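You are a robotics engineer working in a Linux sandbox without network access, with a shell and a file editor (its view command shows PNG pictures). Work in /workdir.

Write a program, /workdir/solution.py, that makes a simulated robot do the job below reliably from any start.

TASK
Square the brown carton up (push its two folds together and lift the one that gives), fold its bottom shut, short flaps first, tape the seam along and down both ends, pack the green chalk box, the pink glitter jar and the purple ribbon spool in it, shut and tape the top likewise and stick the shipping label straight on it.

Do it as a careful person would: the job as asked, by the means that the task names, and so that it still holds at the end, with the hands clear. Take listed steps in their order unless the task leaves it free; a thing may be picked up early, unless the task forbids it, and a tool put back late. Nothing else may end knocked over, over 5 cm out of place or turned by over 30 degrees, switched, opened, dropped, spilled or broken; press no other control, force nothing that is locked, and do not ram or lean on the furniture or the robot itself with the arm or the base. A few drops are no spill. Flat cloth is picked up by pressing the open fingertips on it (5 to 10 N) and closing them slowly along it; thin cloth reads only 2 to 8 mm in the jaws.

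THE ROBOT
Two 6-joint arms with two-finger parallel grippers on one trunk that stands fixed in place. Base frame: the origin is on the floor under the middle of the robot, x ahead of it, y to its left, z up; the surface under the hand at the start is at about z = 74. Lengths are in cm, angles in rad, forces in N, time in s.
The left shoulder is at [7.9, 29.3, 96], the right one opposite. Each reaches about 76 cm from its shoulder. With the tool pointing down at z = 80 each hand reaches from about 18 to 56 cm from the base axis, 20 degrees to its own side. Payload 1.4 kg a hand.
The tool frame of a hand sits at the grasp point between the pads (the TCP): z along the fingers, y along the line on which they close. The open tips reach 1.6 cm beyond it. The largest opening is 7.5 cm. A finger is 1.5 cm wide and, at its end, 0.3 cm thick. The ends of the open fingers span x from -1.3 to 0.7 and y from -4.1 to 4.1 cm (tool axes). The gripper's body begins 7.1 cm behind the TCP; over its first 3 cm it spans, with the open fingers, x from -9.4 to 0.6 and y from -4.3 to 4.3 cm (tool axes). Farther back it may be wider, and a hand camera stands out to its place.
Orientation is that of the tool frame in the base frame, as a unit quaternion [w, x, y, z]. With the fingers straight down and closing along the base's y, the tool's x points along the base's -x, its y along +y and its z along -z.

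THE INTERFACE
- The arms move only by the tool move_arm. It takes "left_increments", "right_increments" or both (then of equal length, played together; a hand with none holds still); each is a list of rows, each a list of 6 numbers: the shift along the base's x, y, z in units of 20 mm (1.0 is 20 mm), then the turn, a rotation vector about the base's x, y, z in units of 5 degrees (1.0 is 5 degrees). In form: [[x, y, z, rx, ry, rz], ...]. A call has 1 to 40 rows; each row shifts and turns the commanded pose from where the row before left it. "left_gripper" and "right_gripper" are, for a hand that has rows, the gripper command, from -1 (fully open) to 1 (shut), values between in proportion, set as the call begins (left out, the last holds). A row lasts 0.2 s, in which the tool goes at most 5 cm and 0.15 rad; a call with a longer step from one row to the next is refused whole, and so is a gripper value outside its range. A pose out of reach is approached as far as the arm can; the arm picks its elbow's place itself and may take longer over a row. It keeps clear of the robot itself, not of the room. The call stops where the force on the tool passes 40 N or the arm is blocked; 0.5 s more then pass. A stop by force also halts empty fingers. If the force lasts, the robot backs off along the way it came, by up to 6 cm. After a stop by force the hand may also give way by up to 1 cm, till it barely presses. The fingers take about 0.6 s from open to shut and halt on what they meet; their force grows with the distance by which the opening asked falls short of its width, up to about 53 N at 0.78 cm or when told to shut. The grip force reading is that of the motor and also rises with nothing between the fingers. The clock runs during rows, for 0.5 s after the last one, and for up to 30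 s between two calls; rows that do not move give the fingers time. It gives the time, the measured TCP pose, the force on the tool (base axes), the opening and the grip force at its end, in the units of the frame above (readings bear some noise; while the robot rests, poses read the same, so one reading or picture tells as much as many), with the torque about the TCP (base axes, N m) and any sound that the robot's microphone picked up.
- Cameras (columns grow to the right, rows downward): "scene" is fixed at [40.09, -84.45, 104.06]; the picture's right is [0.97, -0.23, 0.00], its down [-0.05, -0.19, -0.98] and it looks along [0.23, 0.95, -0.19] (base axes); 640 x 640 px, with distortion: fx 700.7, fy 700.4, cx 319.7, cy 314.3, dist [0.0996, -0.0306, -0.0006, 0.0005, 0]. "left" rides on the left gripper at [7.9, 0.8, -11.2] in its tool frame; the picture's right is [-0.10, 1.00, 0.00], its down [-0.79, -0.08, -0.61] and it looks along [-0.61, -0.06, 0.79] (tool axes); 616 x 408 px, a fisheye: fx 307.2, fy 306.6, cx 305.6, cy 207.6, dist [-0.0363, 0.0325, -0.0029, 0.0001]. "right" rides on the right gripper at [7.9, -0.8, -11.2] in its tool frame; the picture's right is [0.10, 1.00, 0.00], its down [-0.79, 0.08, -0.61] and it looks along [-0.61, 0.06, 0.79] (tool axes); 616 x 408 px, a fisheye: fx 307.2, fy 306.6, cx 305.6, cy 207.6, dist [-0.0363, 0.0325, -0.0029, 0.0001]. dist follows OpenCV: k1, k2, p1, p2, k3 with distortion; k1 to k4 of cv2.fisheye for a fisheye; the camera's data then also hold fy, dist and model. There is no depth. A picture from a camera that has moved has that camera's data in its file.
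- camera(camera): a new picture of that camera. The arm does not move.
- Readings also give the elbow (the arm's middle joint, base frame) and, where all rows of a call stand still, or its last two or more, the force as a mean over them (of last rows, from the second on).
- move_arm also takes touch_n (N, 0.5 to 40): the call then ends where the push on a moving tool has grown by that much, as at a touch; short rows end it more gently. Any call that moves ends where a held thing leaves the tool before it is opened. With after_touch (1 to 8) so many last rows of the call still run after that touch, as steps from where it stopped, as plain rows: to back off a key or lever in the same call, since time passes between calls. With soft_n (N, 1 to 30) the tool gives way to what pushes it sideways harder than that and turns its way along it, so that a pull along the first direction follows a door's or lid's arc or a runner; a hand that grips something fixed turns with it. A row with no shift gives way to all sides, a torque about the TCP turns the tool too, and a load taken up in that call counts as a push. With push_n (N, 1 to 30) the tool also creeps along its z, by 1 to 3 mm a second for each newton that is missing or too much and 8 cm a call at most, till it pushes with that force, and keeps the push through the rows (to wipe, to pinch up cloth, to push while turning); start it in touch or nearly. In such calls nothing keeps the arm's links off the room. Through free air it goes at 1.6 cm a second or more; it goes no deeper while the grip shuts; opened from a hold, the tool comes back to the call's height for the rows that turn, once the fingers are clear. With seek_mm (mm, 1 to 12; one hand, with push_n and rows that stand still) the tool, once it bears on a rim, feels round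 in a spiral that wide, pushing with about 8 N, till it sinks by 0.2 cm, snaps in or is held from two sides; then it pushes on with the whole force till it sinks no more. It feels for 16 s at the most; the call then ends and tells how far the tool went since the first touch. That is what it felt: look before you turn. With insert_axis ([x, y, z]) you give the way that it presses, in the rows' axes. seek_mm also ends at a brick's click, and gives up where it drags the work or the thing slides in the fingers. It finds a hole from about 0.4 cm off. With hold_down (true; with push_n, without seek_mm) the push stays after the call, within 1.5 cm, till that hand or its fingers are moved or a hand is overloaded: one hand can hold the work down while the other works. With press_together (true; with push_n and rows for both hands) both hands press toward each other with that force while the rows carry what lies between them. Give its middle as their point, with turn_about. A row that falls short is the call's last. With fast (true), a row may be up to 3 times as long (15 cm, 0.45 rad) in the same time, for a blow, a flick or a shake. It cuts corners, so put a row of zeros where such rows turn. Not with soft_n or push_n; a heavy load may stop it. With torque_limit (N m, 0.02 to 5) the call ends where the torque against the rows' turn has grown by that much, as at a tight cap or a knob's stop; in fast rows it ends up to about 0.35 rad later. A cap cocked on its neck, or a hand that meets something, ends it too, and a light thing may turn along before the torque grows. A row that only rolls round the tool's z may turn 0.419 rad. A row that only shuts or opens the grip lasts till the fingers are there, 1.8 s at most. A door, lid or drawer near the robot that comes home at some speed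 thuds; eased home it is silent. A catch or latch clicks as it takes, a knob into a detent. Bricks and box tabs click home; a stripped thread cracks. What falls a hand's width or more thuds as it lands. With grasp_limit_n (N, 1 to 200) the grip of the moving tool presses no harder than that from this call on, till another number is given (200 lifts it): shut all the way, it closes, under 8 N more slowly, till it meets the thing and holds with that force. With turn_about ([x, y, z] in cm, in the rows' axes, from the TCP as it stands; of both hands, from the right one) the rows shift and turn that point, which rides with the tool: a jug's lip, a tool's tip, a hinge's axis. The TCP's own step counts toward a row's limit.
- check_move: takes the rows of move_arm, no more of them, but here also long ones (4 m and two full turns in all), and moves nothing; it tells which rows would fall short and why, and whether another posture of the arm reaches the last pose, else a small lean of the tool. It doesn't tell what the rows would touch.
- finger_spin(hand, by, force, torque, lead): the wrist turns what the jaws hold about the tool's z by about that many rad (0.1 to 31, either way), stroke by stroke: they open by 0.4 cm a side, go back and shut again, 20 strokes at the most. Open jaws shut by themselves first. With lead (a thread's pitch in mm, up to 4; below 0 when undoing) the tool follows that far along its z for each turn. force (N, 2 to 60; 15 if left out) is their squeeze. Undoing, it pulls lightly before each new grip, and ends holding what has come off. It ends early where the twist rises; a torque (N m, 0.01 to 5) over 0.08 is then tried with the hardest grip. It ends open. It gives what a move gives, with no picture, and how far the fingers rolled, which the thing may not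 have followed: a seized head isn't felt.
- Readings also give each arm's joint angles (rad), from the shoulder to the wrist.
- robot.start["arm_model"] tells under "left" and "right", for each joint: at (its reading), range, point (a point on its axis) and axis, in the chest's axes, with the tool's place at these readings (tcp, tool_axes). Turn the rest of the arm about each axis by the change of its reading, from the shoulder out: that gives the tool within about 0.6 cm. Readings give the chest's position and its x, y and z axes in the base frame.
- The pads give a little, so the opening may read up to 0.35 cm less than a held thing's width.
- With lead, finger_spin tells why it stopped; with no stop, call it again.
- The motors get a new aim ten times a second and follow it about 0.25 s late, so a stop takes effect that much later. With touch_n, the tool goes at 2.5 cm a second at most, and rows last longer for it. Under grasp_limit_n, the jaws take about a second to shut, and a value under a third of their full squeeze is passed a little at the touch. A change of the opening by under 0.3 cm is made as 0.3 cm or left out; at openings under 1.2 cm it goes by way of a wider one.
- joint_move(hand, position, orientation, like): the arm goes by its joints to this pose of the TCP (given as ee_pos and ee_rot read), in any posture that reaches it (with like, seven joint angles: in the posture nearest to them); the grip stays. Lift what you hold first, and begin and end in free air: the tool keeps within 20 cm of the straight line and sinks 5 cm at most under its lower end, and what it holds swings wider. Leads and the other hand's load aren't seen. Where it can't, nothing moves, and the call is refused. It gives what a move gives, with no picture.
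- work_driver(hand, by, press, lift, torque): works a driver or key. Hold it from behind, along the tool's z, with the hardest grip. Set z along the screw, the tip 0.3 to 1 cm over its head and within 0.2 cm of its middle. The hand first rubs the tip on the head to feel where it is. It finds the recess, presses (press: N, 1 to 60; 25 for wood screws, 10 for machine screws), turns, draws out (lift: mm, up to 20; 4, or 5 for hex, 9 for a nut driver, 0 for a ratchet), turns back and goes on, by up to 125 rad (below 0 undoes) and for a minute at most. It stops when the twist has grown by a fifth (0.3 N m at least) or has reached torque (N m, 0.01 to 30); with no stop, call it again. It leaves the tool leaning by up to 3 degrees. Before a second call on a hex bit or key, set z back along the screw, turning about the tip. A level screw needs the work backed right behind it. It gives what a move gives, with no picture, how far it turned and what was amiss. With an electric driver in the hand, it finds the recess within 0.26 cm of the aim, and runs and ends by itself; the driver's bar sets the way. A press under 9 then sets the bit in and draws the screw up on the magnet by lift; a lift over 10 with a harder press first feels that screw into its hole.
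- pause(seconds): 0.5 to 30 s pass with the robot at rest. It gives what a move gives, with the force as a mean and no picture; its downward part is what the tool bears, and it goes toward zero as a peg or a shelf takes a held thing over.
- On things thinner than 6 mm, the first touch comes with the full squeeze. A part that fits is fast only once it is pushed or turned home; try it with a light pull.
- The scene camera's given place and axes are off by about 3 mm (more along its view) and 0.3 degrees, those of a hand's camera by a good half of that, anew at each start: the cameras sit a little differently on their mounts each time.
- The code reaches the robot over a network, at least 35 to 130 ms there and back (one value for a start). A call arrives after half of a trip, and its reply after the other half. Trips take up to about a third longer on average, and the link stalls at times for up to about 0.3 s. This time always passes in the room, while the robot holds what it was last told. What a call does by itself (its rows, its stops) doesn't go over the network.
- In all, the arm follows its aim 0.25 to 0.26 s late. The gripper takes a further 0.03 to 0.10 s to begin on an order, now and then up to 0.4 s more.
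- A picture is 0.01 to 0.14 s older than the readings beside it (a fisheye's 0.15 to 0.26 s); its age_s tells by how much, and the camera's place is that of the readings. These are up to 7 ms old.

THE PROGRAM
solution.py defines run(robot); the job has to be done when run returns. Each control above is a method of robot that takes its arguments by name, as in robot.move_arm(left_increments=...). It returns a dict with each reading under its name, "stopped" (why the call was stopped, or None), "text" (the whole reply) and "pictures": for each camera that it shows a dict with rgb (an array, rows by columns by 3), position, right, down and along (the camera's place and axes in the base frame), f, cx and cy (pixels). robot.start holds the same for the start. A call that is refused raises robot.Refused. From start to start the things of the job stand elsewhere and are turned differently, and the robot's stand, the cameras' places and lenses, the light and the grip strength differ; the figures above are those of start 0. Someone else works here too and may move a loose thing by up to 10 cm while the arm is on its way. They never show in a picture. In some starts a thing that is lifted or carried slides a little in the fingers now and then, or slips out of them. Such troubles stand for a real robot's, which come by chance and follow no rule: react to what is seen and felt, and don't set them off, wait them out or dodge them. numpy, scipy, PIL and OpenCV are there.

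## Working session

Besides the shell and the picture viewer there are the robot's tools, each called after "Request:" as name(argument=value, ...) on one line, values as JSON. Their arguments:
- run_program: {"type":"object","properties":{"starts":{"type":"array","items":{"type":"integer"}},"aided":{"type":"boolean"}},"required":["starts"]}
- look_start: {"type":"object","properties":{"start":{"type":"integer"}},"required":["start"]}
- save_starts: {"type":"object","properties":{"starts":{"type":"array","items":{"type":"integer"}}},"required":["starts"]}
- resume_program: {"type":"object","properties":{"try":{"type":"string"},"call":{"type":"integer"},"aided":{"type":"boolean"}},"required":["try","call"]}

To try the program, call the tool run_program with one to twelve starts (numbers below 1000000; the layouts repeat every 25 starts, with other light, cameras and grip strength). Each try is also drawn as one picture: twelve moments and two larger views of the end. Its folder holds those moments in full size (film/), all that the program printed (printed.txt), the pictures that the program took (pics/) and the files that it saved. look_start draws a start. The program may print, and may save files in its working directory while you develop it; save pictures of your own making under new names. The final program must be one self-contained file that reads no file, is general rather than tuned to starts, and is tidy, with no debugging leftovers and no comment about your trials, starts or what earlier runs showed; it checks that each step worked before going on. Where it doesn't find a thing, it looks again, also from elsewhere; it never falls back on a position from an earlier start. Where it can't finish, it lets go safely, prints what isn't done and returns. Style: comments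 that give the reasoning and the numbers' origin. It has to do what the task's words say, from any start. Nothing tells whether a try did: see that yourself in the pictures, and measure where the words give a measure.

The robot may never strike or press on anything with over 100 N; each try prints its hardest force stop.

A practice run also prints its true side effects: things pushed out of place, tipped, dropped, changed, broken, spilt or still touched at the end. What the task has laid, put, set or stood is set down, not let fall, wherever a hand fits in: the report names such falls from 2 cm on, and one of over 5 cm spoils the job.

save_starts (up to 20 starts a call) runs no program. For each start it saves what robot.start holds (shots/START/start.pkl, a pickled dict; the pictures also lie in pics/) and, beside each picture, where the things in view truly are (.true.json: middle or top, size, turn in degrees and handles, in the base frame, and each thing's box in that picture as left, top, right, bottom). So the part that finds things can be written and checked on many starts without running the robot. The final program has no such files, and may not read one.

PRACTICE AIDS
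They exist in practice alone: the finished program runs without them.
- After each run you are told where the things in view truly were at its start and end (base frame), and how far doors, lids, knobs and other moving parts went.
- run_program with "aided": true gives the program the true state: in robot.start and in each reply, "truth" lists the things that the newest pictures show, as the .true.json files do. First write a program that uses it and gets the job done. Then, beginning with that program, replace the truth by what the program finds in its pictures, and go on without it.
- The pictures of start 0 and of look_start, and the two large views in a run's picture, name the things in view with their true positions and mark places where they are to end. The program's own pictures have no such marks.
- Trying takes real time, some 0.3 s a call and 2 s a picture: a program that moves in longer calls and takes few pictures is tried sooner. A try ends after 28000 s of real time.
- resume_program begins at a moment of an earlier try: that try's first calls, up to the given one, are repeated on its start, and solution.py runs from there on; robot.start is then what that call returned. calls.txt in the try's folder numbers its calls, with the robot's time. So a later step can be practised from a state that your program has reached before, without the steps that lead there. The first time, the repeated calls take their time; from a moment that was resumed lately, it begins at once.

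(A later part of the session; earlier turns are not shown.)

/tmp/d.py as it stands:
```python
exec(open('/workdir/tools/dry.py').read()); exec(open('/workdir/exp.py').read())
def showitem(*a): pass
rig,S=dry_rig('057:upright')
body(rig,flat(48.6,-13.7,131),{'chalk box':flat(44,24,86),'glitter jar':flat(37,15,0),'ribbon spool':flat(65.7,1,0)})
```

```bash
cd /workdir && cat src/15_room.py src/70_pack.py src/dev.py tools/dry.py
```

```text
# ---------------------------------------------------------------- keeping clear
# Arms are clouds of balls (x, y, z, radius), measured on pictures of one hand taken by the
# other; everything else is a block: a pose and half sizes.

PALM_BALLS = np.array([(x, y, -7.4, 1.9) for x in (-0.8, -4.3, -7.8) for y in (-2.9, 0, 2.9)]
                      + [(-4.4, 0, z, 3.1) for z in (-10.5, -13.5, -16.5)]
                      + [(-7.5, 0, -10, 2.0), (1, 0, -12.5, 1), (3.5, 0, -12.5, 1), (6, 0, -12.5, 1), (8.7, 0, -12.2, 2.0)])
FINGER_BALLS = np.array([(0.2, 0.1, 1.1, 0.5), (-0.8, 0.1, 1.1, 0.5), (-0.1, 0.3, -0.3, 0.85), (-1.5, 0.3, -0.3, 0.85),
                         (-0.4, 0.7, -2.2, 1.2), (-2.6, 0.7, -2.2, 1.2), (-0.6, 1.2, -5, 1.5), (-3, 1.2, -4.7, 1.5),
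                         (-5.6, 1.2, -5.3, 1.5), (-8.1, 1.2, -6, 1.5)])
# The slab that carries both arms, with the margin that the robot keeps from it, and the table.
FIXED = {"stand": (Pose((2, 0, 86.5)), vec(12.7, 42, 3.5)), "table": (Pose((60, 0, TABLE - 20)), vec(40, 99, 20))}


def hand_balls(gap):
    finger = FINGER_BALLS + (0, gap / 2, 0, 0)
    return np.vstack([finger, finger * (1, -1, 1, 1), PALM_BALLS])


def placed(pose, balls):
    return np.column_stack([pose(balls[:, :3]), balls[:, 3]])


def arm_balls(side, q, hand):
    """The hand's balls (tool frame) and those of the wrist, forearm and upper arm, placed."""
    pose, points, _ = chain(side, q)
    links = [np.linspace(points[k], points[k - 1], n) for k, n in ((4, 3), (3, 7), (2, 6))]
    links = np.vstack([links[0], links[1][1:], links[2][1:-1]])
    return np.vstack([placed(pose, hand), np.column_stack([links, np.full(len(links), 4.0)])])


def to_block(balls, pose, half):
    beyond = np.abs((balls[:, :3] - pose.p) @ pose.R) - half
    return (np.linalg.norm(np.maximum(beyond, 0), axis=1) + np.minimum(beyond.max(1), 0) - balls[:, 3]).min()


def to_balls(a, b):
    return (cdist(a[:, :3], b[:, :3]) - a[:, 3:] - b[:, 3]).min()


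def clearances(rig, side, gap=None, ignore=()):
    """A function of the joint angles: the distances from that arm to the other and to each block."""
    def balls(side, gap):
        return np.vstack([hand_balls(max(rig.gap(side), gap or 0)), rig.arms[side].held])

    other = OTHER[side]
    hand, there = balls(side, gap), arm_balls(other, inverse(other, rig.aim(other))[0], balls(other, 0))
    blocks = [block for name, block in {**FIXED, **rig.room}.items() if name not in ignore]

    def distances(q):
        here = arm_balls(side, q, hand)
        # The wrist stays well ahead of the turret's axis and of the robot: else the posture flips.
        wrist = here[len(hand):len(hand) + 3, :2] - (6, 30 * SIDES[side])
        ahead = min((wrist @ (np.cos(q[0]), -SIDES[side] * np.sin(q[0]))).min() - 9, wrist[0, 0])
        return np.array([ahead, to_balls(here, there) - 1] + [to_block(here[:-4], *block) for block in blocks])

    return distances


def route(distances, first, last, raised):
    """Joint angles to pass on a free way: straight, else over the top by way of the raised
    postures (one list for each end), else where two random trees meet."""
    # 2 cm covers the lag of the soft arms; an end that is nearer to something sets its own bound.
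    least = np.minimum(2.0, np.minimum(distances(first), distances(last)) - 0.2)

    def free(a, b):
        parts = np.linspace(0, 1, int(np.abs(b - a).max() / 0.05) + 2)[1:]
        return all((distances(a + (b - a) * t) >= least).all() for t in np.r_[parts[::-4], parts])

    trees = [[[end]] + [[end, q] for q in ups if free(end, q)] for end, ups in zip((first, last), raised)]
    ways = sorted((a + b[::-1] for a in trees[0] for b in trees[1]), key=lambda way: np.abs(np.diff(way, axis=0)).sum())
    for way in ways:
        if all(free(a, b) for a, b in zip(way, way[1:])):
            return way[1:]
    random = np.random.default_rng(0)
    for k in range(2000):
        mine, others = trees[k % 2], trees[1 - k % 2]
        branch = mine[random.integers(len(mine))]
        q = branch[-1] + random.normal(0, (0.15, 0.2, 0.2, 0.25, 0.25, 0.25)) + 0.15 * (others[0][0] - branch[-1])
        q = np.clip(q, LOW + 0.12, HIGH - 0.12)
        if q[2] < FORE_BEND + 0.3 or not free(branch[-1], q):
            continue
        mine.append(branch + [q])
        near = min(others, key=lambda b: np.abs(b[-1] - q).max())
        if free(q, near[-1]):
            way = (mine[-1] + near[::-1])[::1 if k % 2 == 0 else -1]
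            kept, i = [], 0
            while i < len(way) - 1:
                i = next(j for j in range(len(way) - 1, i, -1) if j == i + 1 or free(way[i], way[j]))
                kept.append(way[i])
            return kept
    raise Trouble("found no free way for an arm")


def eased(rig, side, pose):
    """pose, leaning toward the shoulder as far as the wrist needs: high up it cannot point down."""
    across = np.cross(pose.p - (6, 30 * SIDES[side], 0), Z)
    leans = (pose.turned(rot(across, angle), pose.p) for angle in range(0, 60, 2))
    return next((lean for lean in leans if rig.margin(side, lean) > 0.08), pose)


def ease(rig, side, poses, gap=7.5, ignore=()):
    """How comfortably an arm takes all these poses: the least of its distance from things (cm)
    and its joints' margin (tenths of a rad)."""
    least = 10 * min(rig.margin(side, pose) for pose in poses)
    if least > 0:
        distances = clearances(rig, side, gap, ignore)
        least = min(least, *(distances(inverse(side, pose)[0]).min() for pose in poses))
    return least


def rise(rig, side, by, **options):
    return rig.go(side, *[eased(rig, side, rig.aim(side) + h * Z) for h in np.linspace(0, by, int(by / 3) + 2)[1:]], **options)


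def travel(rig, side, pose, gap=None, rest=0, speed=3.2):
    """Takes one hand to pose through free air."""
    def raised(pose):
        q = inverse(side, pose)[0]
        ups = [inverse(side, pose + rise * Z) for rise in (4, 8, 14, 20)]
        return [up for up, margin in ups if margin > 0.1] + [q - (0, tilt, 0, 0, 0, 0) for tilt in (0.25, 0.5)]

    here, path = rig.aim(side), []
    for q in route(clearances(rig, side, gap), inverse(side, here)[0], inverse(side, pose)[0], (raised(here), raised(pose))):
        path += rig.swing(side, forward(side, q), speed=speed, start=path[-1] if path else here)
    return rig.play({side: path}, {side: gap}, rest=rest)


# ---------------------------------------------------------------- the things to pack
# Frame of each: origin under its middle, x along its length.

ITEMS = {"chalk box": vec(8.8, 5.2, 2.4), "glitter jar": vec(4.6, 4.6, 3.6), "ribbon spool": vec(5.2, 5.2, 2.8)}


def item_block(name, pose):
    return pose + ITEMS[name][2] / 2 * Z, ITEMS[name] / 2


def carry_carton(rig, box, goal):
    """Pinches the near long flap of the open carton and takes the carton to goal, its far edge
    just trailing on the table. Both are frames on the table under its middle."""
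    way = [box.toward(goal, t) for t in np.linspace(0, 1, 16)]
    grips = [Pose((-5, 7.15, 15.2), aslant(bearing, lean)) for bearing in (0, 180) for lean in range(-20, 31, 10)]
    grip = max(grips, key=lambda grip: ease(rig, "right", [pose @ grip for pose in way[::5]], 5, ("carton",)))
    note('carry ease',ease(rig, "right", [pose @ grip for pose in way[::5]], 5, ("carton",)))
    travel(rig, "right", eased(rig, "right", box @ grip + 6 * Z), gap=5.0)
    rig.go("right", box @ grip, speed=1.2)
    rig.grip("right", 0); st(rig,'pinch','right'); showbox(rig)
    rig.play({"right": [pose @ grip + 0.8 * Z for pose in way] + [goal @ grip]}); showbox(rig)
    rig.grip("right", 4.0)
    rise(rig, "right", 6)
    rig.room["carton"] = (goal + 8.7 * Z, vec(HALF[0], HALF[1], 8.7))


def item_grip(name, bearing, lean, along=0.0):
    """Tool pose, in a thing's frame, whose fingertips reach 1.5 cm down its sides."""
    return Pose((along * cosd(bearing), 0, ITEMS[name][2] - 1.5), aslant(bearing, lean)) @ Pose((0.3, 0, -1.6 + abs(lean) / 90))


def take_item(rig, name, item, grip):
    travel(rig, "left", eased(rig, "left", item @ grip + 6 * Z), gap=7.5)
    rig.go("left", item @ grip + 2.5 * Z)
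    rig.settle("left")
    rig.go("left", item @ grip, speed=0.6)
    rig.grip("left", 0, grasp_limit_n=20); st(rig,name,'left')
    del rig.room[name]
    rig.arms["left"].held = placed(grip.inv(), np.array([(x, 0, 1.5, 3.0) for x in np.array([-0.5, 0.5]) * (ITEMS[name][0] - 4.6)]))
    rise(rig, "left", 6)


def let_go(rig, name, height):
    rig.grip("left", ITEMS[name][1] + 0.9)
    rig.arms["left"].held = np.zeros((0, 4))
    rise(rig, "left", height, speed=1.2)


def pack_item(rig, name, item, box, place):
    """Takes a thing and sets it down in the open carton. The hand with its camera is longer than
    the carton, so it leans away from the camera, which then clears the flaps. place: the TCP,
    the bearing of the camera and the lean, in the carton's frame."""
    grips = [item_grip(name, bearing, lean, 2.0 * (name == "chalk box")) for bearing in range(0, 360, 180 if name == "chalk box" else 20)
             for lean in (-20, -10, 0, 10)]
    scores = [min(ease(rig, "left", [item @ grip, item @ grip + 6 * Z], ignore=(name, "table")), 1.5) + 0.5 * grip.R[2, 0] * -1 for grip in grips]
    grip = grips[int(np.argmax(scores))]; note(name,max(scores),grip.R[:,2])
    take_item(rig, name, item, grip)
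    inside = box @ place
    way = [eased(rig, "left", inside + h * Z) for h in (18, 14, 11, 8, 5, 2, 0)]
    travel(rig, "left", way[0])
    rig.go("left", way[1]); st(rig,'over','left'); showbox(rig)
    rig.settle("left")
    rig.go("left", *way[2:], speed=0.8); st(rig,'in','left'); showbox(rig); showitem(rig,name)
    let_go(rig, name, 16); showbox(rig); showitem(rig,name)


# ======================= development hooks (not in the final program)
import pickle, base64, time
np.set_printoptions(precision=2, suppress=True, linewidth=200)
_log = open('log.txt', 'w')
def note(*a): print(*[round(float(x), 2) if isinstance(x, (float, np.floating)) else x for x in a], file=_log, flush=True)
f1 = lambda v: ' '.join('%.1f' % x for x in v)
f0 = lambda v: '(' + ' '.join('%d' % round(x) for x in v) + ')'
class Counted:
    def __init__(s, robot, n=0): s.r = robot; s.n = n; s.start = robot.start; s.Refused = robot.Refused; s.truth = {}; s.see(robot.start)
    def see(s, r):
        if r.get('truth'): s.truth = {t['name'].replace('brown carton ', ''): t for t in r['truth']}
    def __getattr__(s, k):
        f = getattr(s.r, k)
        def g(**kw):
            r = f(**kw); s.n += 1; s.see(r); return r
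        return g
VERBOSE = [0]; STRICT = [1]
_send = Rig.send
def _send2(self, told, gaps=None, **o):
    why = _send(self, told, gaps, **o)
    if why:
        note('  STOP', self.robot.n, why[:140])
        if STRICT[0]: raise Trouble(why)
    snd = [str(v) for k, v in self.reply.items() if 'sound' in k or 'hear' in k]
    if snd: note('  SOUND', self.robot.n, snd)
    if VERBOSE[0]: st(self, '', *told)
    return why
Rig.send = _send2
_play = Rig.play
def _play2(self, paths, *a, **o):
    for s, P in paths.items():
        q, m = min((self.arms[s].joints(p) for p in P), key=lambda x: x[1])
        if m < 0.01: note('  !! margin', self.robot.n, s, m, q)
    return _play(self, paths, *a, **o)
Rig.play = _play2
def st(rig, tag='', *sides):
    for s in sides or SIDES:
        w = rig.where(s)
        note(f'#{rig.robot.n} {tag} {s[0]} tip', f1(w(TIP)), 'lag', f1(rig.lag(s)), f0(np.degrees(log(w.R @ rig.aim(s).R.T))), 'F', f0(rig.reply[s + '_wrist_force']), 'g', rig.gap(s))
def angles(rig, cam=None, tag=''):
    if cam: rig.look(cam)
    T = rig.robot.truth; t = T.get('brown carton')
    note(f'  #{rig.robot.n} {tag}', ' '.join(sorted(k[0] + {'w': 'W', 'b': 'B', 't': 'T'}[k.split()[1][0]] + '=%.3g' % v['now'] for k, v in T.items() if 'now' in v and len(k.split()) > 1 and k.split()[1][0] in 'wbt')), t and (t['centre'], t['yaw'], t['tilt']))
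def checkpoint(name, rig, **state):
    robot, reply = rig.robot, rig.reply; rig.robot = None; rig.reply = {k: v for k, v in reply.items() if k != 'pictures'}
    pickle.dump((robot.n, _plain((rig, state))), open(f'ckpt_{name}.pkl', 'wb')); rig.robot, rig.reply = robot, reply
    note('CKPT', name, robot.n, reply['clock'])
def _plain(o):
    if type(o).__module__ not in ('builtins', 'numpy') and hasattr(o, '__dict__'): return ('__obj__', type(o).__name__, _plain(o.__dict__))
    if isinstance(o, dict): return {k: _plain(v) for k, v in o.items()}
    if isinstance(o, (list, tuple)): return type(o)(_plain(v) for v in o)
    return o
def _rich(o):
    if isinstance(o, tuple) and len(o) == 3 and isinstance(o[0], str) and o[0] == '__obj__':
        x = object.__new__(globals()[o[1]]); x.__dict__.update(_rich(o[2])); return x
    if isinstance(o, dict): return {k: _rich(v) for k, v in o.items()}
    if isinstance(o, (list, tuple)): return type(o)(_rich(v) for v in o)
    return o
def restore(robot):
    n, o = pickle.loads(base64.b64decode(CKPT)); rig, state = _rich(o)
    rig.robot = Counted(robot, n)
    if not hasattr(rig,'room'):
        rig.room={'gun':(flat(52.8,-55.5,10,76.9),vec(16,7,2.9)),'feeder':(flat(62.1,12,0,77.7),vec(7,6,3.8)),'leaflet':(flat(85,-15,0,85),vec(10,22,15)),
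                  'chalk':(flat(44,24,86,75.2),vec(4.4,2.6,1.2)),'jar':(flat(37,15,0,75.8),vec(2.3,2.3,1.8)),'spool':(flat(65.7,1,0,75.4),vec(2.6,2.6,1.4))}
        for a in rig.arms.values(): a.held=np.zeros((0,4))
    return rig, state
def true_flat(rig):
    t = rig.robot.truth['back wall']; u = unit(vec(*t['centre'][:2], 0) - vec(*t['pivot'][:2], 0))
    return flat(*(vec(*t['pivot']) + 17 * u)[:2], heading(u))
def shot(rig, name, tag=None):
    v = rig.look(name); cv2.imwrite(f'v_{tag or rig.robot.n}.png', v.rgb[..., ::-1])
    pickle.dump({k: _plain(x) for k, x in v.__dict__.items() if k != 'arm'}, open(f'v_{tag or rig.robot.n}.pkl', 'wb')); return v
def load_view(path):
    v = object.__new__(View); v.__dict__.update(_rich(pickle.load(open(path, 'rb')))); v.arm = None; return v
def vantage(rig, side, target, ray, distance, aim=None, rolls=range(-180, 180, 10)):
    best = (-9, None)
    for r in rolls:
        R = rot(ray, r) @ axes(ray, x=-X - Z * 0.9 + Y * 0.01) @ axes(GAZE if aim is None else aim, x=X).T
        p = tip_at(target - unit(ray) * distance, R, CAMERA)
        low = p([(0, 4, 2), (0, -4, 2), (-10, 5, -7), (-10, -5, -7), CAMERA + (2, 0, 0)])[:, 2].min()
        m = min(rig.margin(side, p), (low - 76) / 20)
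        if m > best[0]: best = (m, p)
    if best[0] < 0: note('!! no vantage', side, target, ray, best[0])
    return best[1]
PIV={'front bottom flap':(0,-7.15,-5.1),'back bottom flap':(0,7.15,-5.1),'front top flap':(0,-7.15,5.1),'back top flap':(0,7.15,5.1),
     'right bottom flap':(-10.17,0,-4.7),'left bottom flap':(10.17,0,-4.7),'right top flap':(-10.17,0,4.7),'left top flap':(10.17,0,4.7)}
OFFSET=vec(0.8,-0.45,0)
def true_box(rig, offset=None):
    T=rig.robot.truth; k=[n for n in PIV if n in T]; A=[PIV[n] for n in k]; B=[T[n]['pivot'] for n in k]
    for n,p in (('brown carton',(0,-7.15,0)),('back wall',(0,7.15,0)),('right wall',(-10.17,0,0)),('left wall',(10.17,0,0))):
        if n in T: A.append(p); B.append(T[n]['centre'])
    A,B=np.array(A,float),np.array(B,float)
    R=Rotation.align_vectors(B-B.mean(0),A-A.mean(0))[0].as_matrix()
    return Pose(B.mean(0)-R@A.mean(0)+(OFFSET if offset is None else offset),R)
def showbox(rig,tag='',cam=None):
    if cam: rig.look(cam)
    b=true_box(rig); T=rig.robot.truth
    note(f'  #{rig.robot.n} {tag} box',f1(b.p),'yaw %.0f'%heading(b.R[:,0]),'z',f1(b.R[:,2]*10),' '.join(sorted(k[0] + {'w': 'W', 'b': 'B', 't': 'T'}[k.split()[1][0]] + '=%d' % round(v['now']) for k, v in T.items() if 'now' in v and len(k.split()) > 1 and k.split()[1][0] in 'wbt' and k[:5] not in ('left ','back ') or (k[:5] in ('left ','back ') and 'flap' in k))))
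    return b

NAMES={'chalk box':'green chalk box','glitter jar':'pink glitter jar','ribbon spool':'purple ribbon spool'}
def titem(rig,name):
    t=rig.robot.truth[NAMES[name]]; return flat(t['centre'][0]+OFFSET[0],t['centre'][1]+OFFSET[1],t['yaw'])
def showitem(rig,name):
    t=rig.robot.truth.get(NAMES[name])
    if t: note('   ',name,'in box',f1(true_box(rig).inv()(vec(*t['centre'])+OFFSET)+5.2*Z),'tilt',t.get('tilt'),'in hand',f1(rig.where('left').inv()(vec(*t['centre'])+OFFSET)))

def run(robot):
    try: experiment(robot)
    except Trouble as e: note('TROUBLE', str(e)[:100])
exec(open('/workdir/tools/dev.py').read())
class Fake:
    n=0; truth={}
    def pause(s,**k): return {}
LOGGED=[]
def _dry_send(self,told,gaps=None,**o):
    for s in told:
        a=self.arms[s]; a.read=a.joints(a.aim)[0]
        if gaps and gaps.get(s) is not None: self.reply[s+'_finger_gap']=gaps[s]
    self.robot.n+=1
Rig.send=_dry_send
def _dry_play(self,paths,gaps=None,*a,**o):
    out=''
    for s,P in paths.items():
        m=min(self.arms[s].joints(p)[1] for p in P); d=clearances(self,s,(gaps or {}).get(s))
        D=np.min([d(inverse(s,p)[0]) for p in P[::2]+P[-1:]],0); names=['ahead','arm']+list({**FIXED,**self.room})
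        bad=[f'{n}={v:.1f}' for n,v in zip(names,D) if v<DRY_MIN[0] and n not in DRY_IGNORE]
        if m<0.05 or bad: out+=f' {s[0]} m={m:.2f} '+' '.join(bad)
    if out:
        import inspect; f=[x for x in inspect.stack()[1:6] if x.function not in('go','shift','grip','travel','_dry_play')][0]
        print(f'  dry#{self.robot.n} {f.function}:{f.lineno}',out)
    return _play(self,paths,gaps,*a,**o)
DRY_MIN=[0.5]; DRY_IGNORE={'table'}
Rig.play=_dry_play
def dry_rig(ck):
    run,name=ck.split(':'); n,o=pickle.load(open(glob.glob(f'/workdir/runs/{run}*')[0]+f'/ckpt_{name}.pkl','rb')); rig,S=_rich(o)
    rig.robot=Fake(); rig.robot.truth={t['name'].replace('brown carton ',''):t for t in rig.reply.get('truth',[])}
    return rig,S
def st(*a,**k): pass
def showbox(*a,**k): pass
def checkpoint(*a,**k): pass
```

```bash
cd /workdir && python3 /tmp/d.py; cat src/40_box.py src/50_flaps.py src/60_tape.py; cat tools/last.sh
```

```text
carry ease 0.36
  dry#1 carry_carton:20  r m=0.04 
  dry#2 carry_carton:21  r m=0.04 carton=-3.3
  dry#3 carry_carton:22  r m=0.04 carton=-3.3
  dry#4 carry_carton:23  r m=0.04 carton=-1.5
chalk box 1.59 [-0.17  0.   -0.98]
  dry#13 pack_item:62  l m=0.11 carton=-0.0
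  dry#14 pack_item:63  l m=0.13 carton=-4.0
  dry#15 pack_item:65  l m=0.11 carton=-10.3
  dry#16 let_go:46  l m=0.39 carton=-8.4
  dry#17 rise:115  l m=0.09 carton=-8.2
glitter jar 1.59 [ 0.16  0.06 -0.98]
  dry#20 take_item:38  l m=0.90 glitter jar=0.4
  dry#21 take_item:39  l m=0.97 glitter jar=0.4
  dry#24 pack_item:63  l m=0.18 carton=-2.2
  dry#25 pack_item:65  l m=0.30 carton=-8.3
  dry#26 let_go:46  l m=0.61 carton=-7.3
  dry#27 rise:115  l m=0.19 carton=-6.8
(np.float64(-0.15316318433574877), 130, 45)


# ---------------------------------------------------------------- the squared carton
# Frame: origin in the middle of its body, x along the seams and toward the left arm.

HALF = vec(10.35, 7.33, 5.28)  # half of the shut carton's outer size
FLAP = 7.0
OPEN_HALF = 5.1 + FLAP  # from the middle to the edge of a long flap that stands open


def pivot_grip(side):
    """Tool pose, about a point of an end wall, that touches it with one corner of one fingertip."""
    splay, pitch, roll, tip = {"left": (40, 90, 225, (-1.3, 2.3, 1.6)), "right": (72, 30, 30, (0.7, -2.3, 1.6))}[side]
    inward = -SIDES[side] * X
    fingers = inward * cosd(splay) - (Y * cosd(pitch) + Z * sind(pitch)) * sind(splay)
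    return tip_at(SIDES[side] * HALF[0] * X, axes(fingers, x=inward) @ rot(Z, roll), vec(*tip))


def quarter_turn(rig, start, end, hold, foot):
    """Lifts the carton between two fingertips set on its end walls beside its centre of mass: its
    own weight then turns it a quarter turn, top away from the robot, and it is set down so.
    start, end: level frames over its middle; hold, foot: (y, z) of the fingertips and of the far
    lower edge in the first."""
    first = start @ Pose((0, *hold))
    high = first + (TABLE + np.hypot(*np.subtract(hold, foot)) + 1.2 - first.p[2]) * Z
    last = flat(*end((0, -hold[1], 0))[:2], heading(end.R[:, 0]), TABLE + hold[0] - foot[0] - 0.3)

    def at(side, pose, out=-0.3):
        return pose @ (pivot_grip(side) + SIDES[side] * out * X)

    def carry(pose, speed, squeeze=8.0, **options):
        count = int(np.linalg.norm(at("left", pose).p - rig.aim("left").p) / speed) + 3
        rig.play({side: [rig.aim(side).toward(at(side, pose), (k + 1) / count) for k in range(count)] for side in SIDES},
                 pushes={side: -g * squeeze * pose.R[:, 0] for side, g in SIDES.items()}, **options)
        B=true_box(rig); note(f'#{rig.robot.n}','pose z %.1f'%pose.p[2],'angle %.0f'%np.degrees(np.arctan2(B.R[:,2]@pose.R[:,1],-B.R[2,2])),'tilt %.0f yaw %.0f'%(57*B.R[2,0],wrap(heading(B.R[:,0])-heading(pose.R[:,0]))),[f1(B.inv()((rig.where(s)@pivot_grip(s).inv())(SIDES[s]*HALF[0]*X))) for s in SIDES])

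    travel(rig, "left", at("left", first, 3), gap=4.0)
    travel(rig, "right", at("right", first, 3), gap=4.0)
    carry(first, 0.5, 0)
    carry(first, 0.5)
    carry(first.toward(high,0.5), 0.4)
    carry(high, 0.4, rest=4)
    carry(last + (high.p[2] - last.p[2]) * Z, 0.8)
    carry(last, 0.4)
    carry(last, 0.5, 0)
    rig.play({side: rig.line(side, at(side, last, 3), speed=0.7) for side in SIDES})


def pinch(pitch, splay, flip):
    """Tool pose, in the lying carton's frame, that pinches the upper bottom flap halfway along,
    the fingers pitch degrees off the flap's plane and splay degrees off the crease."""
    lean = vec(0, -cosd(pitch), -sind(pitch))
    return Pose(vec(0, 5.1, 7.15) - 3.5 * lean, axes(X * cosd(splay) + lean * sind(splay), y=flip * np.cross(lean, X)))


def stand_up(rig, lying, place):
    stood = place @ Pose(R=rot(X, 90)) + OPEN_HALF * Z
    foot = place(vec(0, HALF[1], 0))

    def tilted(angle):
        return stood.turned(rot(place.R[:, 0], angle - 90), foot)

    options = []
    for side, splay, flip in (("left", 130, 1), ("left", 135, 1), ("right", 55, -1), ("right", 85, -1), ("right", 105, -1), ("right", 115, -1)):
        def fits(pose):
            return rig.margin(side, pose) > 0.06 and to_block(arm_balls(side, inverse(side, pose)[0], hand_balls(6))[:-8], *FIXED["stand"]) > 1.5

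        low = next((p for p in range(20, 50, 3) if fits(lying @ pinch(p, splay, flip) + (7 * lying.R[:, 1] - 1.8 * Z))), 90)
        high = next((p for p in range(90, 50, -2) if fits(tilted(p) @ pinch(0, splay, flip) + 4 * Z) and fits(stood @ pinch(p - 90, splay, flip) + 4 * Z)), 0)
        options.append((2 * high - low, low, high, side, splay, flip))
    _, low, high, r, *grasp = max(options)
    note(options)
    other = "left" if r == "right" else "right"
    first = lying @ pinch(low, *grasp)
    near = 7 * lying.R[:, 1]
    level = (0.6 - 3.5 * sind(low)) * Z
    rig.room["carton"] = (lying, vec(HALF[0], OPEN_HALF, HALF[1]))
    travel(rig, other, PARK[other])
    travel(rig, r, first + (near + level), gap=6.0)
    rig.go(r, first + level, speed=1.2); st(rig,'in',r); showbox(rig)
    rig.go(r, first + 1.0 * Z, speed=0.6, gap=0, rest=1); st(rig,'shut',r); showbox(rig)
    corners = np.array([(0, y, z) for y in (-OPEN_HALF, OPEN_HALF) for z in (-HALF[1], HALF[1])])
    way, end = [], tilted(high)
    for t in np.linspace(0, 1, 21)[1:]:
        pose = lying.toward(end, t)
        pose += (TABLE + 4.0 * min(1, 2 * t) - pose(corners)[:, 2].min()) * Z
        way.append(pose @ pinch(low * max(0, 1 - 1.5 * t) ** 1.5, *grasp))
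    rig.play({r: way}); st(rig,'most',r); showbox(rig,'','scene')
    rig.go(r, end @ pinch(0, *grasp), speed=0.7); st(rig,'foot',r); showbox(rig)
    rig.go(r, stood @ pinch(high - 90, *grasp), speed=0.7); st(rig,'end',r); showbox(rig)
    rig.grip(r, 4); showbox(rig)
    rig.shift(r, 6 * Z - 4 * rig.aim(r).R[:, 2], speed=1)
    rig.room["carton"] = (place + OPEN_HALF * Z, vec(HALF[0], HALF[1], OPEN_HALF))


# ---------------------------------------------------------------- flaps
# The lid frame has its origin in the middle of the upper rim, level with the long flaps'
# creases; x runs along the seam toward the left arm, y toward the robot.

NO_PUSH = np.zeros(3)


def aslant(bearing, lean):
    """Tool axes with the fingers down, the hand leaning by lean degrees toward bearing, and the
    fingers' straight edge below."""
    out = rot(Z, bearing) @ X
    return axes(-out * sind(lean) - Z * cosd(lean), x=out)


def fold_pair(rig, lid, inward, tools, stages, force, gaps):
    """Both hands fold two facing flaps at once, so that their pushes on the light carton cancel.
    tools(side, angle): the point of the crease to work over, the tool's axes and its point that
    touches. stages: the left and right flap's angle after each call."""
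    def point(side, angle):
        along, normal = inward[side] * sind(angle) + Z * cosd(angle), inward[side] * cosd(angle) - Z * sind(angle)
        crease, R, tip = tools(side, angle)
        return lid @ tip_at(crease + 5.4 * along - 0.2 * normal, R, tip), lid.R @ normal

    start = {side: point(side, 0)[0] for side in SIDES}
    away = {side: -lid.R @ inward[side] * 1.2 for side in SIDES}
    for side in SIDES:
        travel(rig, side, start[side] + (away[side] + 4 * Z), gap=gaps[side])
    rig.play({side: rig.line(side, start[side] + away[side], start[side], speed=0.8) for side in SIDES}); st(rig,'at'); showbox(rig)
    now, forces = dict.fromkeys(SIDES, 0), dict.fromkeys(SIDES, force)
    for stage in stages:
        goal = dict(zip(SIDES, stage))
        for _ in range(3):
            rows = max(3, int(max(goal[side] - now[side] for side in SIDES) / 5))
            rig.play({side: [point(side, a)[0] for a in np.linspace(now[side], goal[side], rows + 1)[1:]] for side in SIDES},
                     pushes={side: forces[side] * point(side, goal[side])[1] for side in SIDES}); st(rig,str(stage)); showbox(rig)
            now, behind = goal, {side: -rig.lag(side) @ point(side, goal[side])[1] for side in SIDES}
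            for side in SIDES:
                forces[side] = np.clip(forces[side] + np.clip(1.2 * behind[side], -1.5, 2), 1, 10)
            note('    behind',behind,forces)
            if max(behind.values()) < 1.2:
                break
    return point


def fold_short(rig, lid):
    def tools(side, angle):
        crease = vec(10.17 * SIDES[side], 0, -0.4)
        if side == "left":
            return crease, aslant(0, np.interp(angle, (0, 45, 105, 150), (85, 50, 45, 25))), TIP
        return crease, aslant(95, np.interp(angle, (0, 90, 150), (25, 25, 22))), vec(0.2, -1.75, 1.6)

    point = fold_pair(rig, lid, {side: -g * X for side, g in SIDES.items()}, tools,
                      [(a, a) for a in (9, 25, 45, 70, 105, 150)], 3.0, {"left": 3.0, "right": 3.5})
    rig.robot.pause(seconds=6)
    rig.play({side: [point(side, a)[0] for a in np.linspace(142, 85, 8)] for side in SIDES}, pushes=dict.fromkeys(SIDES, NO_PUSH))
    rig.play({side: rig.line(side, rig.aim(side) + (-5 * rig.aim(side).R[:, 2] + 3 * Z)) for side in SIDES}); showbox(rig)


def crease_long(rig, lid, g):
    """Pinches a long flap (g = 1: the near one) by its corner and rolls it in. A pinch turns it
    by torque alone, where a push from the side would slide the light carton away."""
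    def at(angle, back=0.0):
        along = -g * Y * sind(angle) + Z * cosd(angle)
        z = -X * cosd(17) - along * sind(17)
        return lid @ Pose(vec(8.7, 7.15 * g, 0) + 5.4 * along - back * z, axes(z, x=-along))

    travel(rig, "left", at(0, 5), gap=5.0)
    rig.go("left", at(0), speed=1.0); st(rig,'in','left'); showbox(rig)
    rig.grip("left", 0); st(rig,'shut','left'); showbox(rig)
    rig.play({"left": [at(0)] * 2}, pushes={"left": -5 * Z})
    rig.play({"left": [at(a) for a in np.linspace(0, 40, 11)]}); st(rig,'40','left'); showbox(rig)
    rig.play({"left": [at(a) for a in np.linspace(44, 76, 10)]}, rest=12); st(rig,'80','left'); showbox(rig)
    rig.play({"left": [at(a) for a in np.linspace(72, 46, 7)]}, pushes={"left": NO_PUSH})
    rig.grip("left", 3.0); showbox(rig)
    rig.go("left", at(46, 5), speed=1.2); showbox(rig)


def hold_shut(rig, lid, x=4.0):
    """Presses both creased long flaps down with the left hand's fingers, one on each."""
    def at(z):
        return lid @ tip_at(vec(x, 0, z), aslant(0, 40), vec(0.5, 0, 1.6))

    travel(rig, "left", at(8), gap=7.5)
    rig.go("left", at(3.5), speed=0.7); st(rig,'on','left'); showbox(rig)
    rig.go("left", at(2), speed=0.4, gap=5.5, push=-4 * Z); st(rig,'half','left'); showbox(rig)
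    rig.go("left", at(0.2), speed=0.4, gap=4.5, push=-12 * Z); st(rig,'down','left'); showbox(rig)


# ---------------------------------------------------------------- the tape gun
# Frame: origin in the middle of its pressure roller, x from the handle to the head, y toward
# the blade and the roll, z up while it lies on its side plate.

ROLLER = 1.2  # radius
GUN_LEVEL = TABLE + 2.9  # height of its middle plane while it lies
GUN_WEIGHT, GUN_MIDDLE = 3.5, vec(-12, 5, 0)
GUN_BALLS = np.array([(0, 0, z, 1.4) for z in (-1.6, 0, 1.6)] + [(-3, 1.5, z, 1.8) for z in (-1.2, 1.2)]
                     + [(-10.5 + 2.8 * cosd(t), 6.2 + 2.8 * sind(t), 0, 2.9) for t in range(0, 360, 45)]
                     + [(x, 3.35, 0, 1.9) for x in np.arange(-28.5, -14, 2.5)])


def gun_block(gun):
    return gun @ Pose((-14.2, 5.1, 0)), vec(15.7, 6.6, 2.9)


def on_handle(x, tilt, camera_to_head):
    """Tool pose, in the gun's frame, of a grip from above on its handle."""
    return Pose((x, 3.35, -0.4), axes(vec(sind(tilt), 0, -cosd(tilt)), y=-Y if camera_to_head else Y))


CARRY_GRIP, WORK_GRIP = on_handle(-23, 10, False), on_handle(-19, 10, True)


def burden(rig, grip):
    """Tells the right arm that it bears the gun in this grip, or (None) nothing."""
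    arm = rig.arms["right"]
    arm.weight, arm.held, arm.push_at = 0.0, np.zeros((0, 4)), TIP
    if grip:
        arm.weight, arm.weight_at = GUN_WEIGHT, grip.inv()(GUN_MIDDLE)
        arm.held, arm.push_at = placed(grip.inv(), GUN_BALLS), grip.inv().p


def take_gun(rig, gun, grip):
    rig.room["gun"] = gun_block(gun)
    travel(rig, "right", gun @ grip + 7 * Z, gap=6.0)
    rig.go("right", gun @ grip, speed=1.0)
    rig.grip("right", 0); st(rig,'gun','right')
    burden(rig, grip)
    del rig.room["gun"]
    rig.shift("right", 5 * Z, speed=1.0)


def lay_gun(rig, gun, grip):
    travel(rig, "right", gun @ grip + 4 * Z, speed=2.2)
    rig.go("right", gun @ grip, speed=0.7)
    burden(rig, None)
    rig.grip("right", 6.0)
    rig.shift("right", 7 * Z)
    rig.room["gun"] = gun_block(gun)


def upright_gun(x, z, lean):
    """The gun in the lid frame: roller at (x, z), the handle leaning lean degrees the way it goes."""
    along, toward_blade = vec(-sind(lean), 0, -cosd(lean)), vec(-cosd(lean), 0, sind(lean))
    return Pose((x, 0, z), np.column_stack([along, toward_blade, np.cross(along, toward_blade)]))


def tape_seam(rig, top, grip):
    """Rolls one strip up the right end, along the seam and down the left end. top: the lid
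    frame on the flaps' upper face. The left hand holds the flaps down when it begins."""
    wall = HALF[0] + ROLLER

    def roll(x, z, lean, ahead, down, speed=0.5, rest=0):
        rig.go("right", top @ upright_gun(x, z, lean) @ grip, speed=speed, spin=0.05, push=top.R @ vec(ahead, 0, -down), rest=rest)
        at = (top.inv() @ rig.where("right") @ grip.inv()).p
        b=top.inv()@true_box(rig); note(f'#{rig.robot.n}',(round(x,1),round(z,1),lean,ahead,down),'at',f1(at),'F',f0(rig.reply['right_wrist_force']@top.R),'box',f1(b.p),'tilt',f0(b.R[:2,2]*57))
        return at

    roll(-wall, -5.5, -10, 0, 0)
    roll(-wall, -5.5, -10, 3.5, 0, rest=2)
    roll(-wall, -0.2, -10, 3.5, 0)
    for z in np.arange(0.2, 2.5, 0.4):
        x = roll(-wall, z, -10, 3.5, 0)[0]
        if x > -HALF[0]:
            break
    rig.arms["right"].aim, rig.arms["right"].push = top @ upright_gun(x, ROLLER, -10) @ grip, -4.5 * Z
    roll(-4, ROLLER, -10, 0.3, 5)
    rig.play({"left": [rig.aim("left")] * 2}, pushes={"left": NO_PUSH})
    brace = top @ tip_at(vec(2, -5.6, 0), aslant(-50, 60), vec(0.5, 0, 1.6))
    rig.go("left", rig.aim("left") + (3 * Z + 2 * top.R[:, 0]), speed=1); showbox(rig)
    rig.go("left", brace + 3 * Z, brace + 1.5 * Z, gap=0)
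    rig.go("left", brace, speed=0.5)
    rig.play({"left": [brace] * 3}, pushes={"left": -12 * Z}); st(rig,'brace','left'); showbox(rig)
    roll(2, ROLLER, 20, 0.3, 5)
    roll(9.5, ROLLER, 55, 0.3, 5)
    checkpoint('far',rig,L=top)
    for x in np.arange(10.2, 14, 0.6):
        if roll(x, ROLLER, 55, 0.3, 5)[2] < 0.5:
            break
    rig.arms["right"].aim, rig.arms["right"].push = top @ upright_gun(wall, -0.4, 55) @ grip, NO_PUSH
    roll(wall, -1.0, 55, -3.5, 0, speed=0.2)
    roll(wall, -6, 55, -3.5, 0.3)
    checkpoint('down',rig,L=top)
    for lean in (48,41,34,27):
        roll(wall, -6, lean, -3.5, 0)
    roll(wall, -6, 27, 0, 0)
    roll(wall + 3, -6, 27, 0, 0)
    roll(wall + 4, 3, 27, 0, 0, speed=1)
#!/bin/bash
# prints the log of the newest run(s)
for d in $(ls -d /workdir/runs/* | sort | tail -${1:-1}); do echo $d; cat $d/log.txt; done
```

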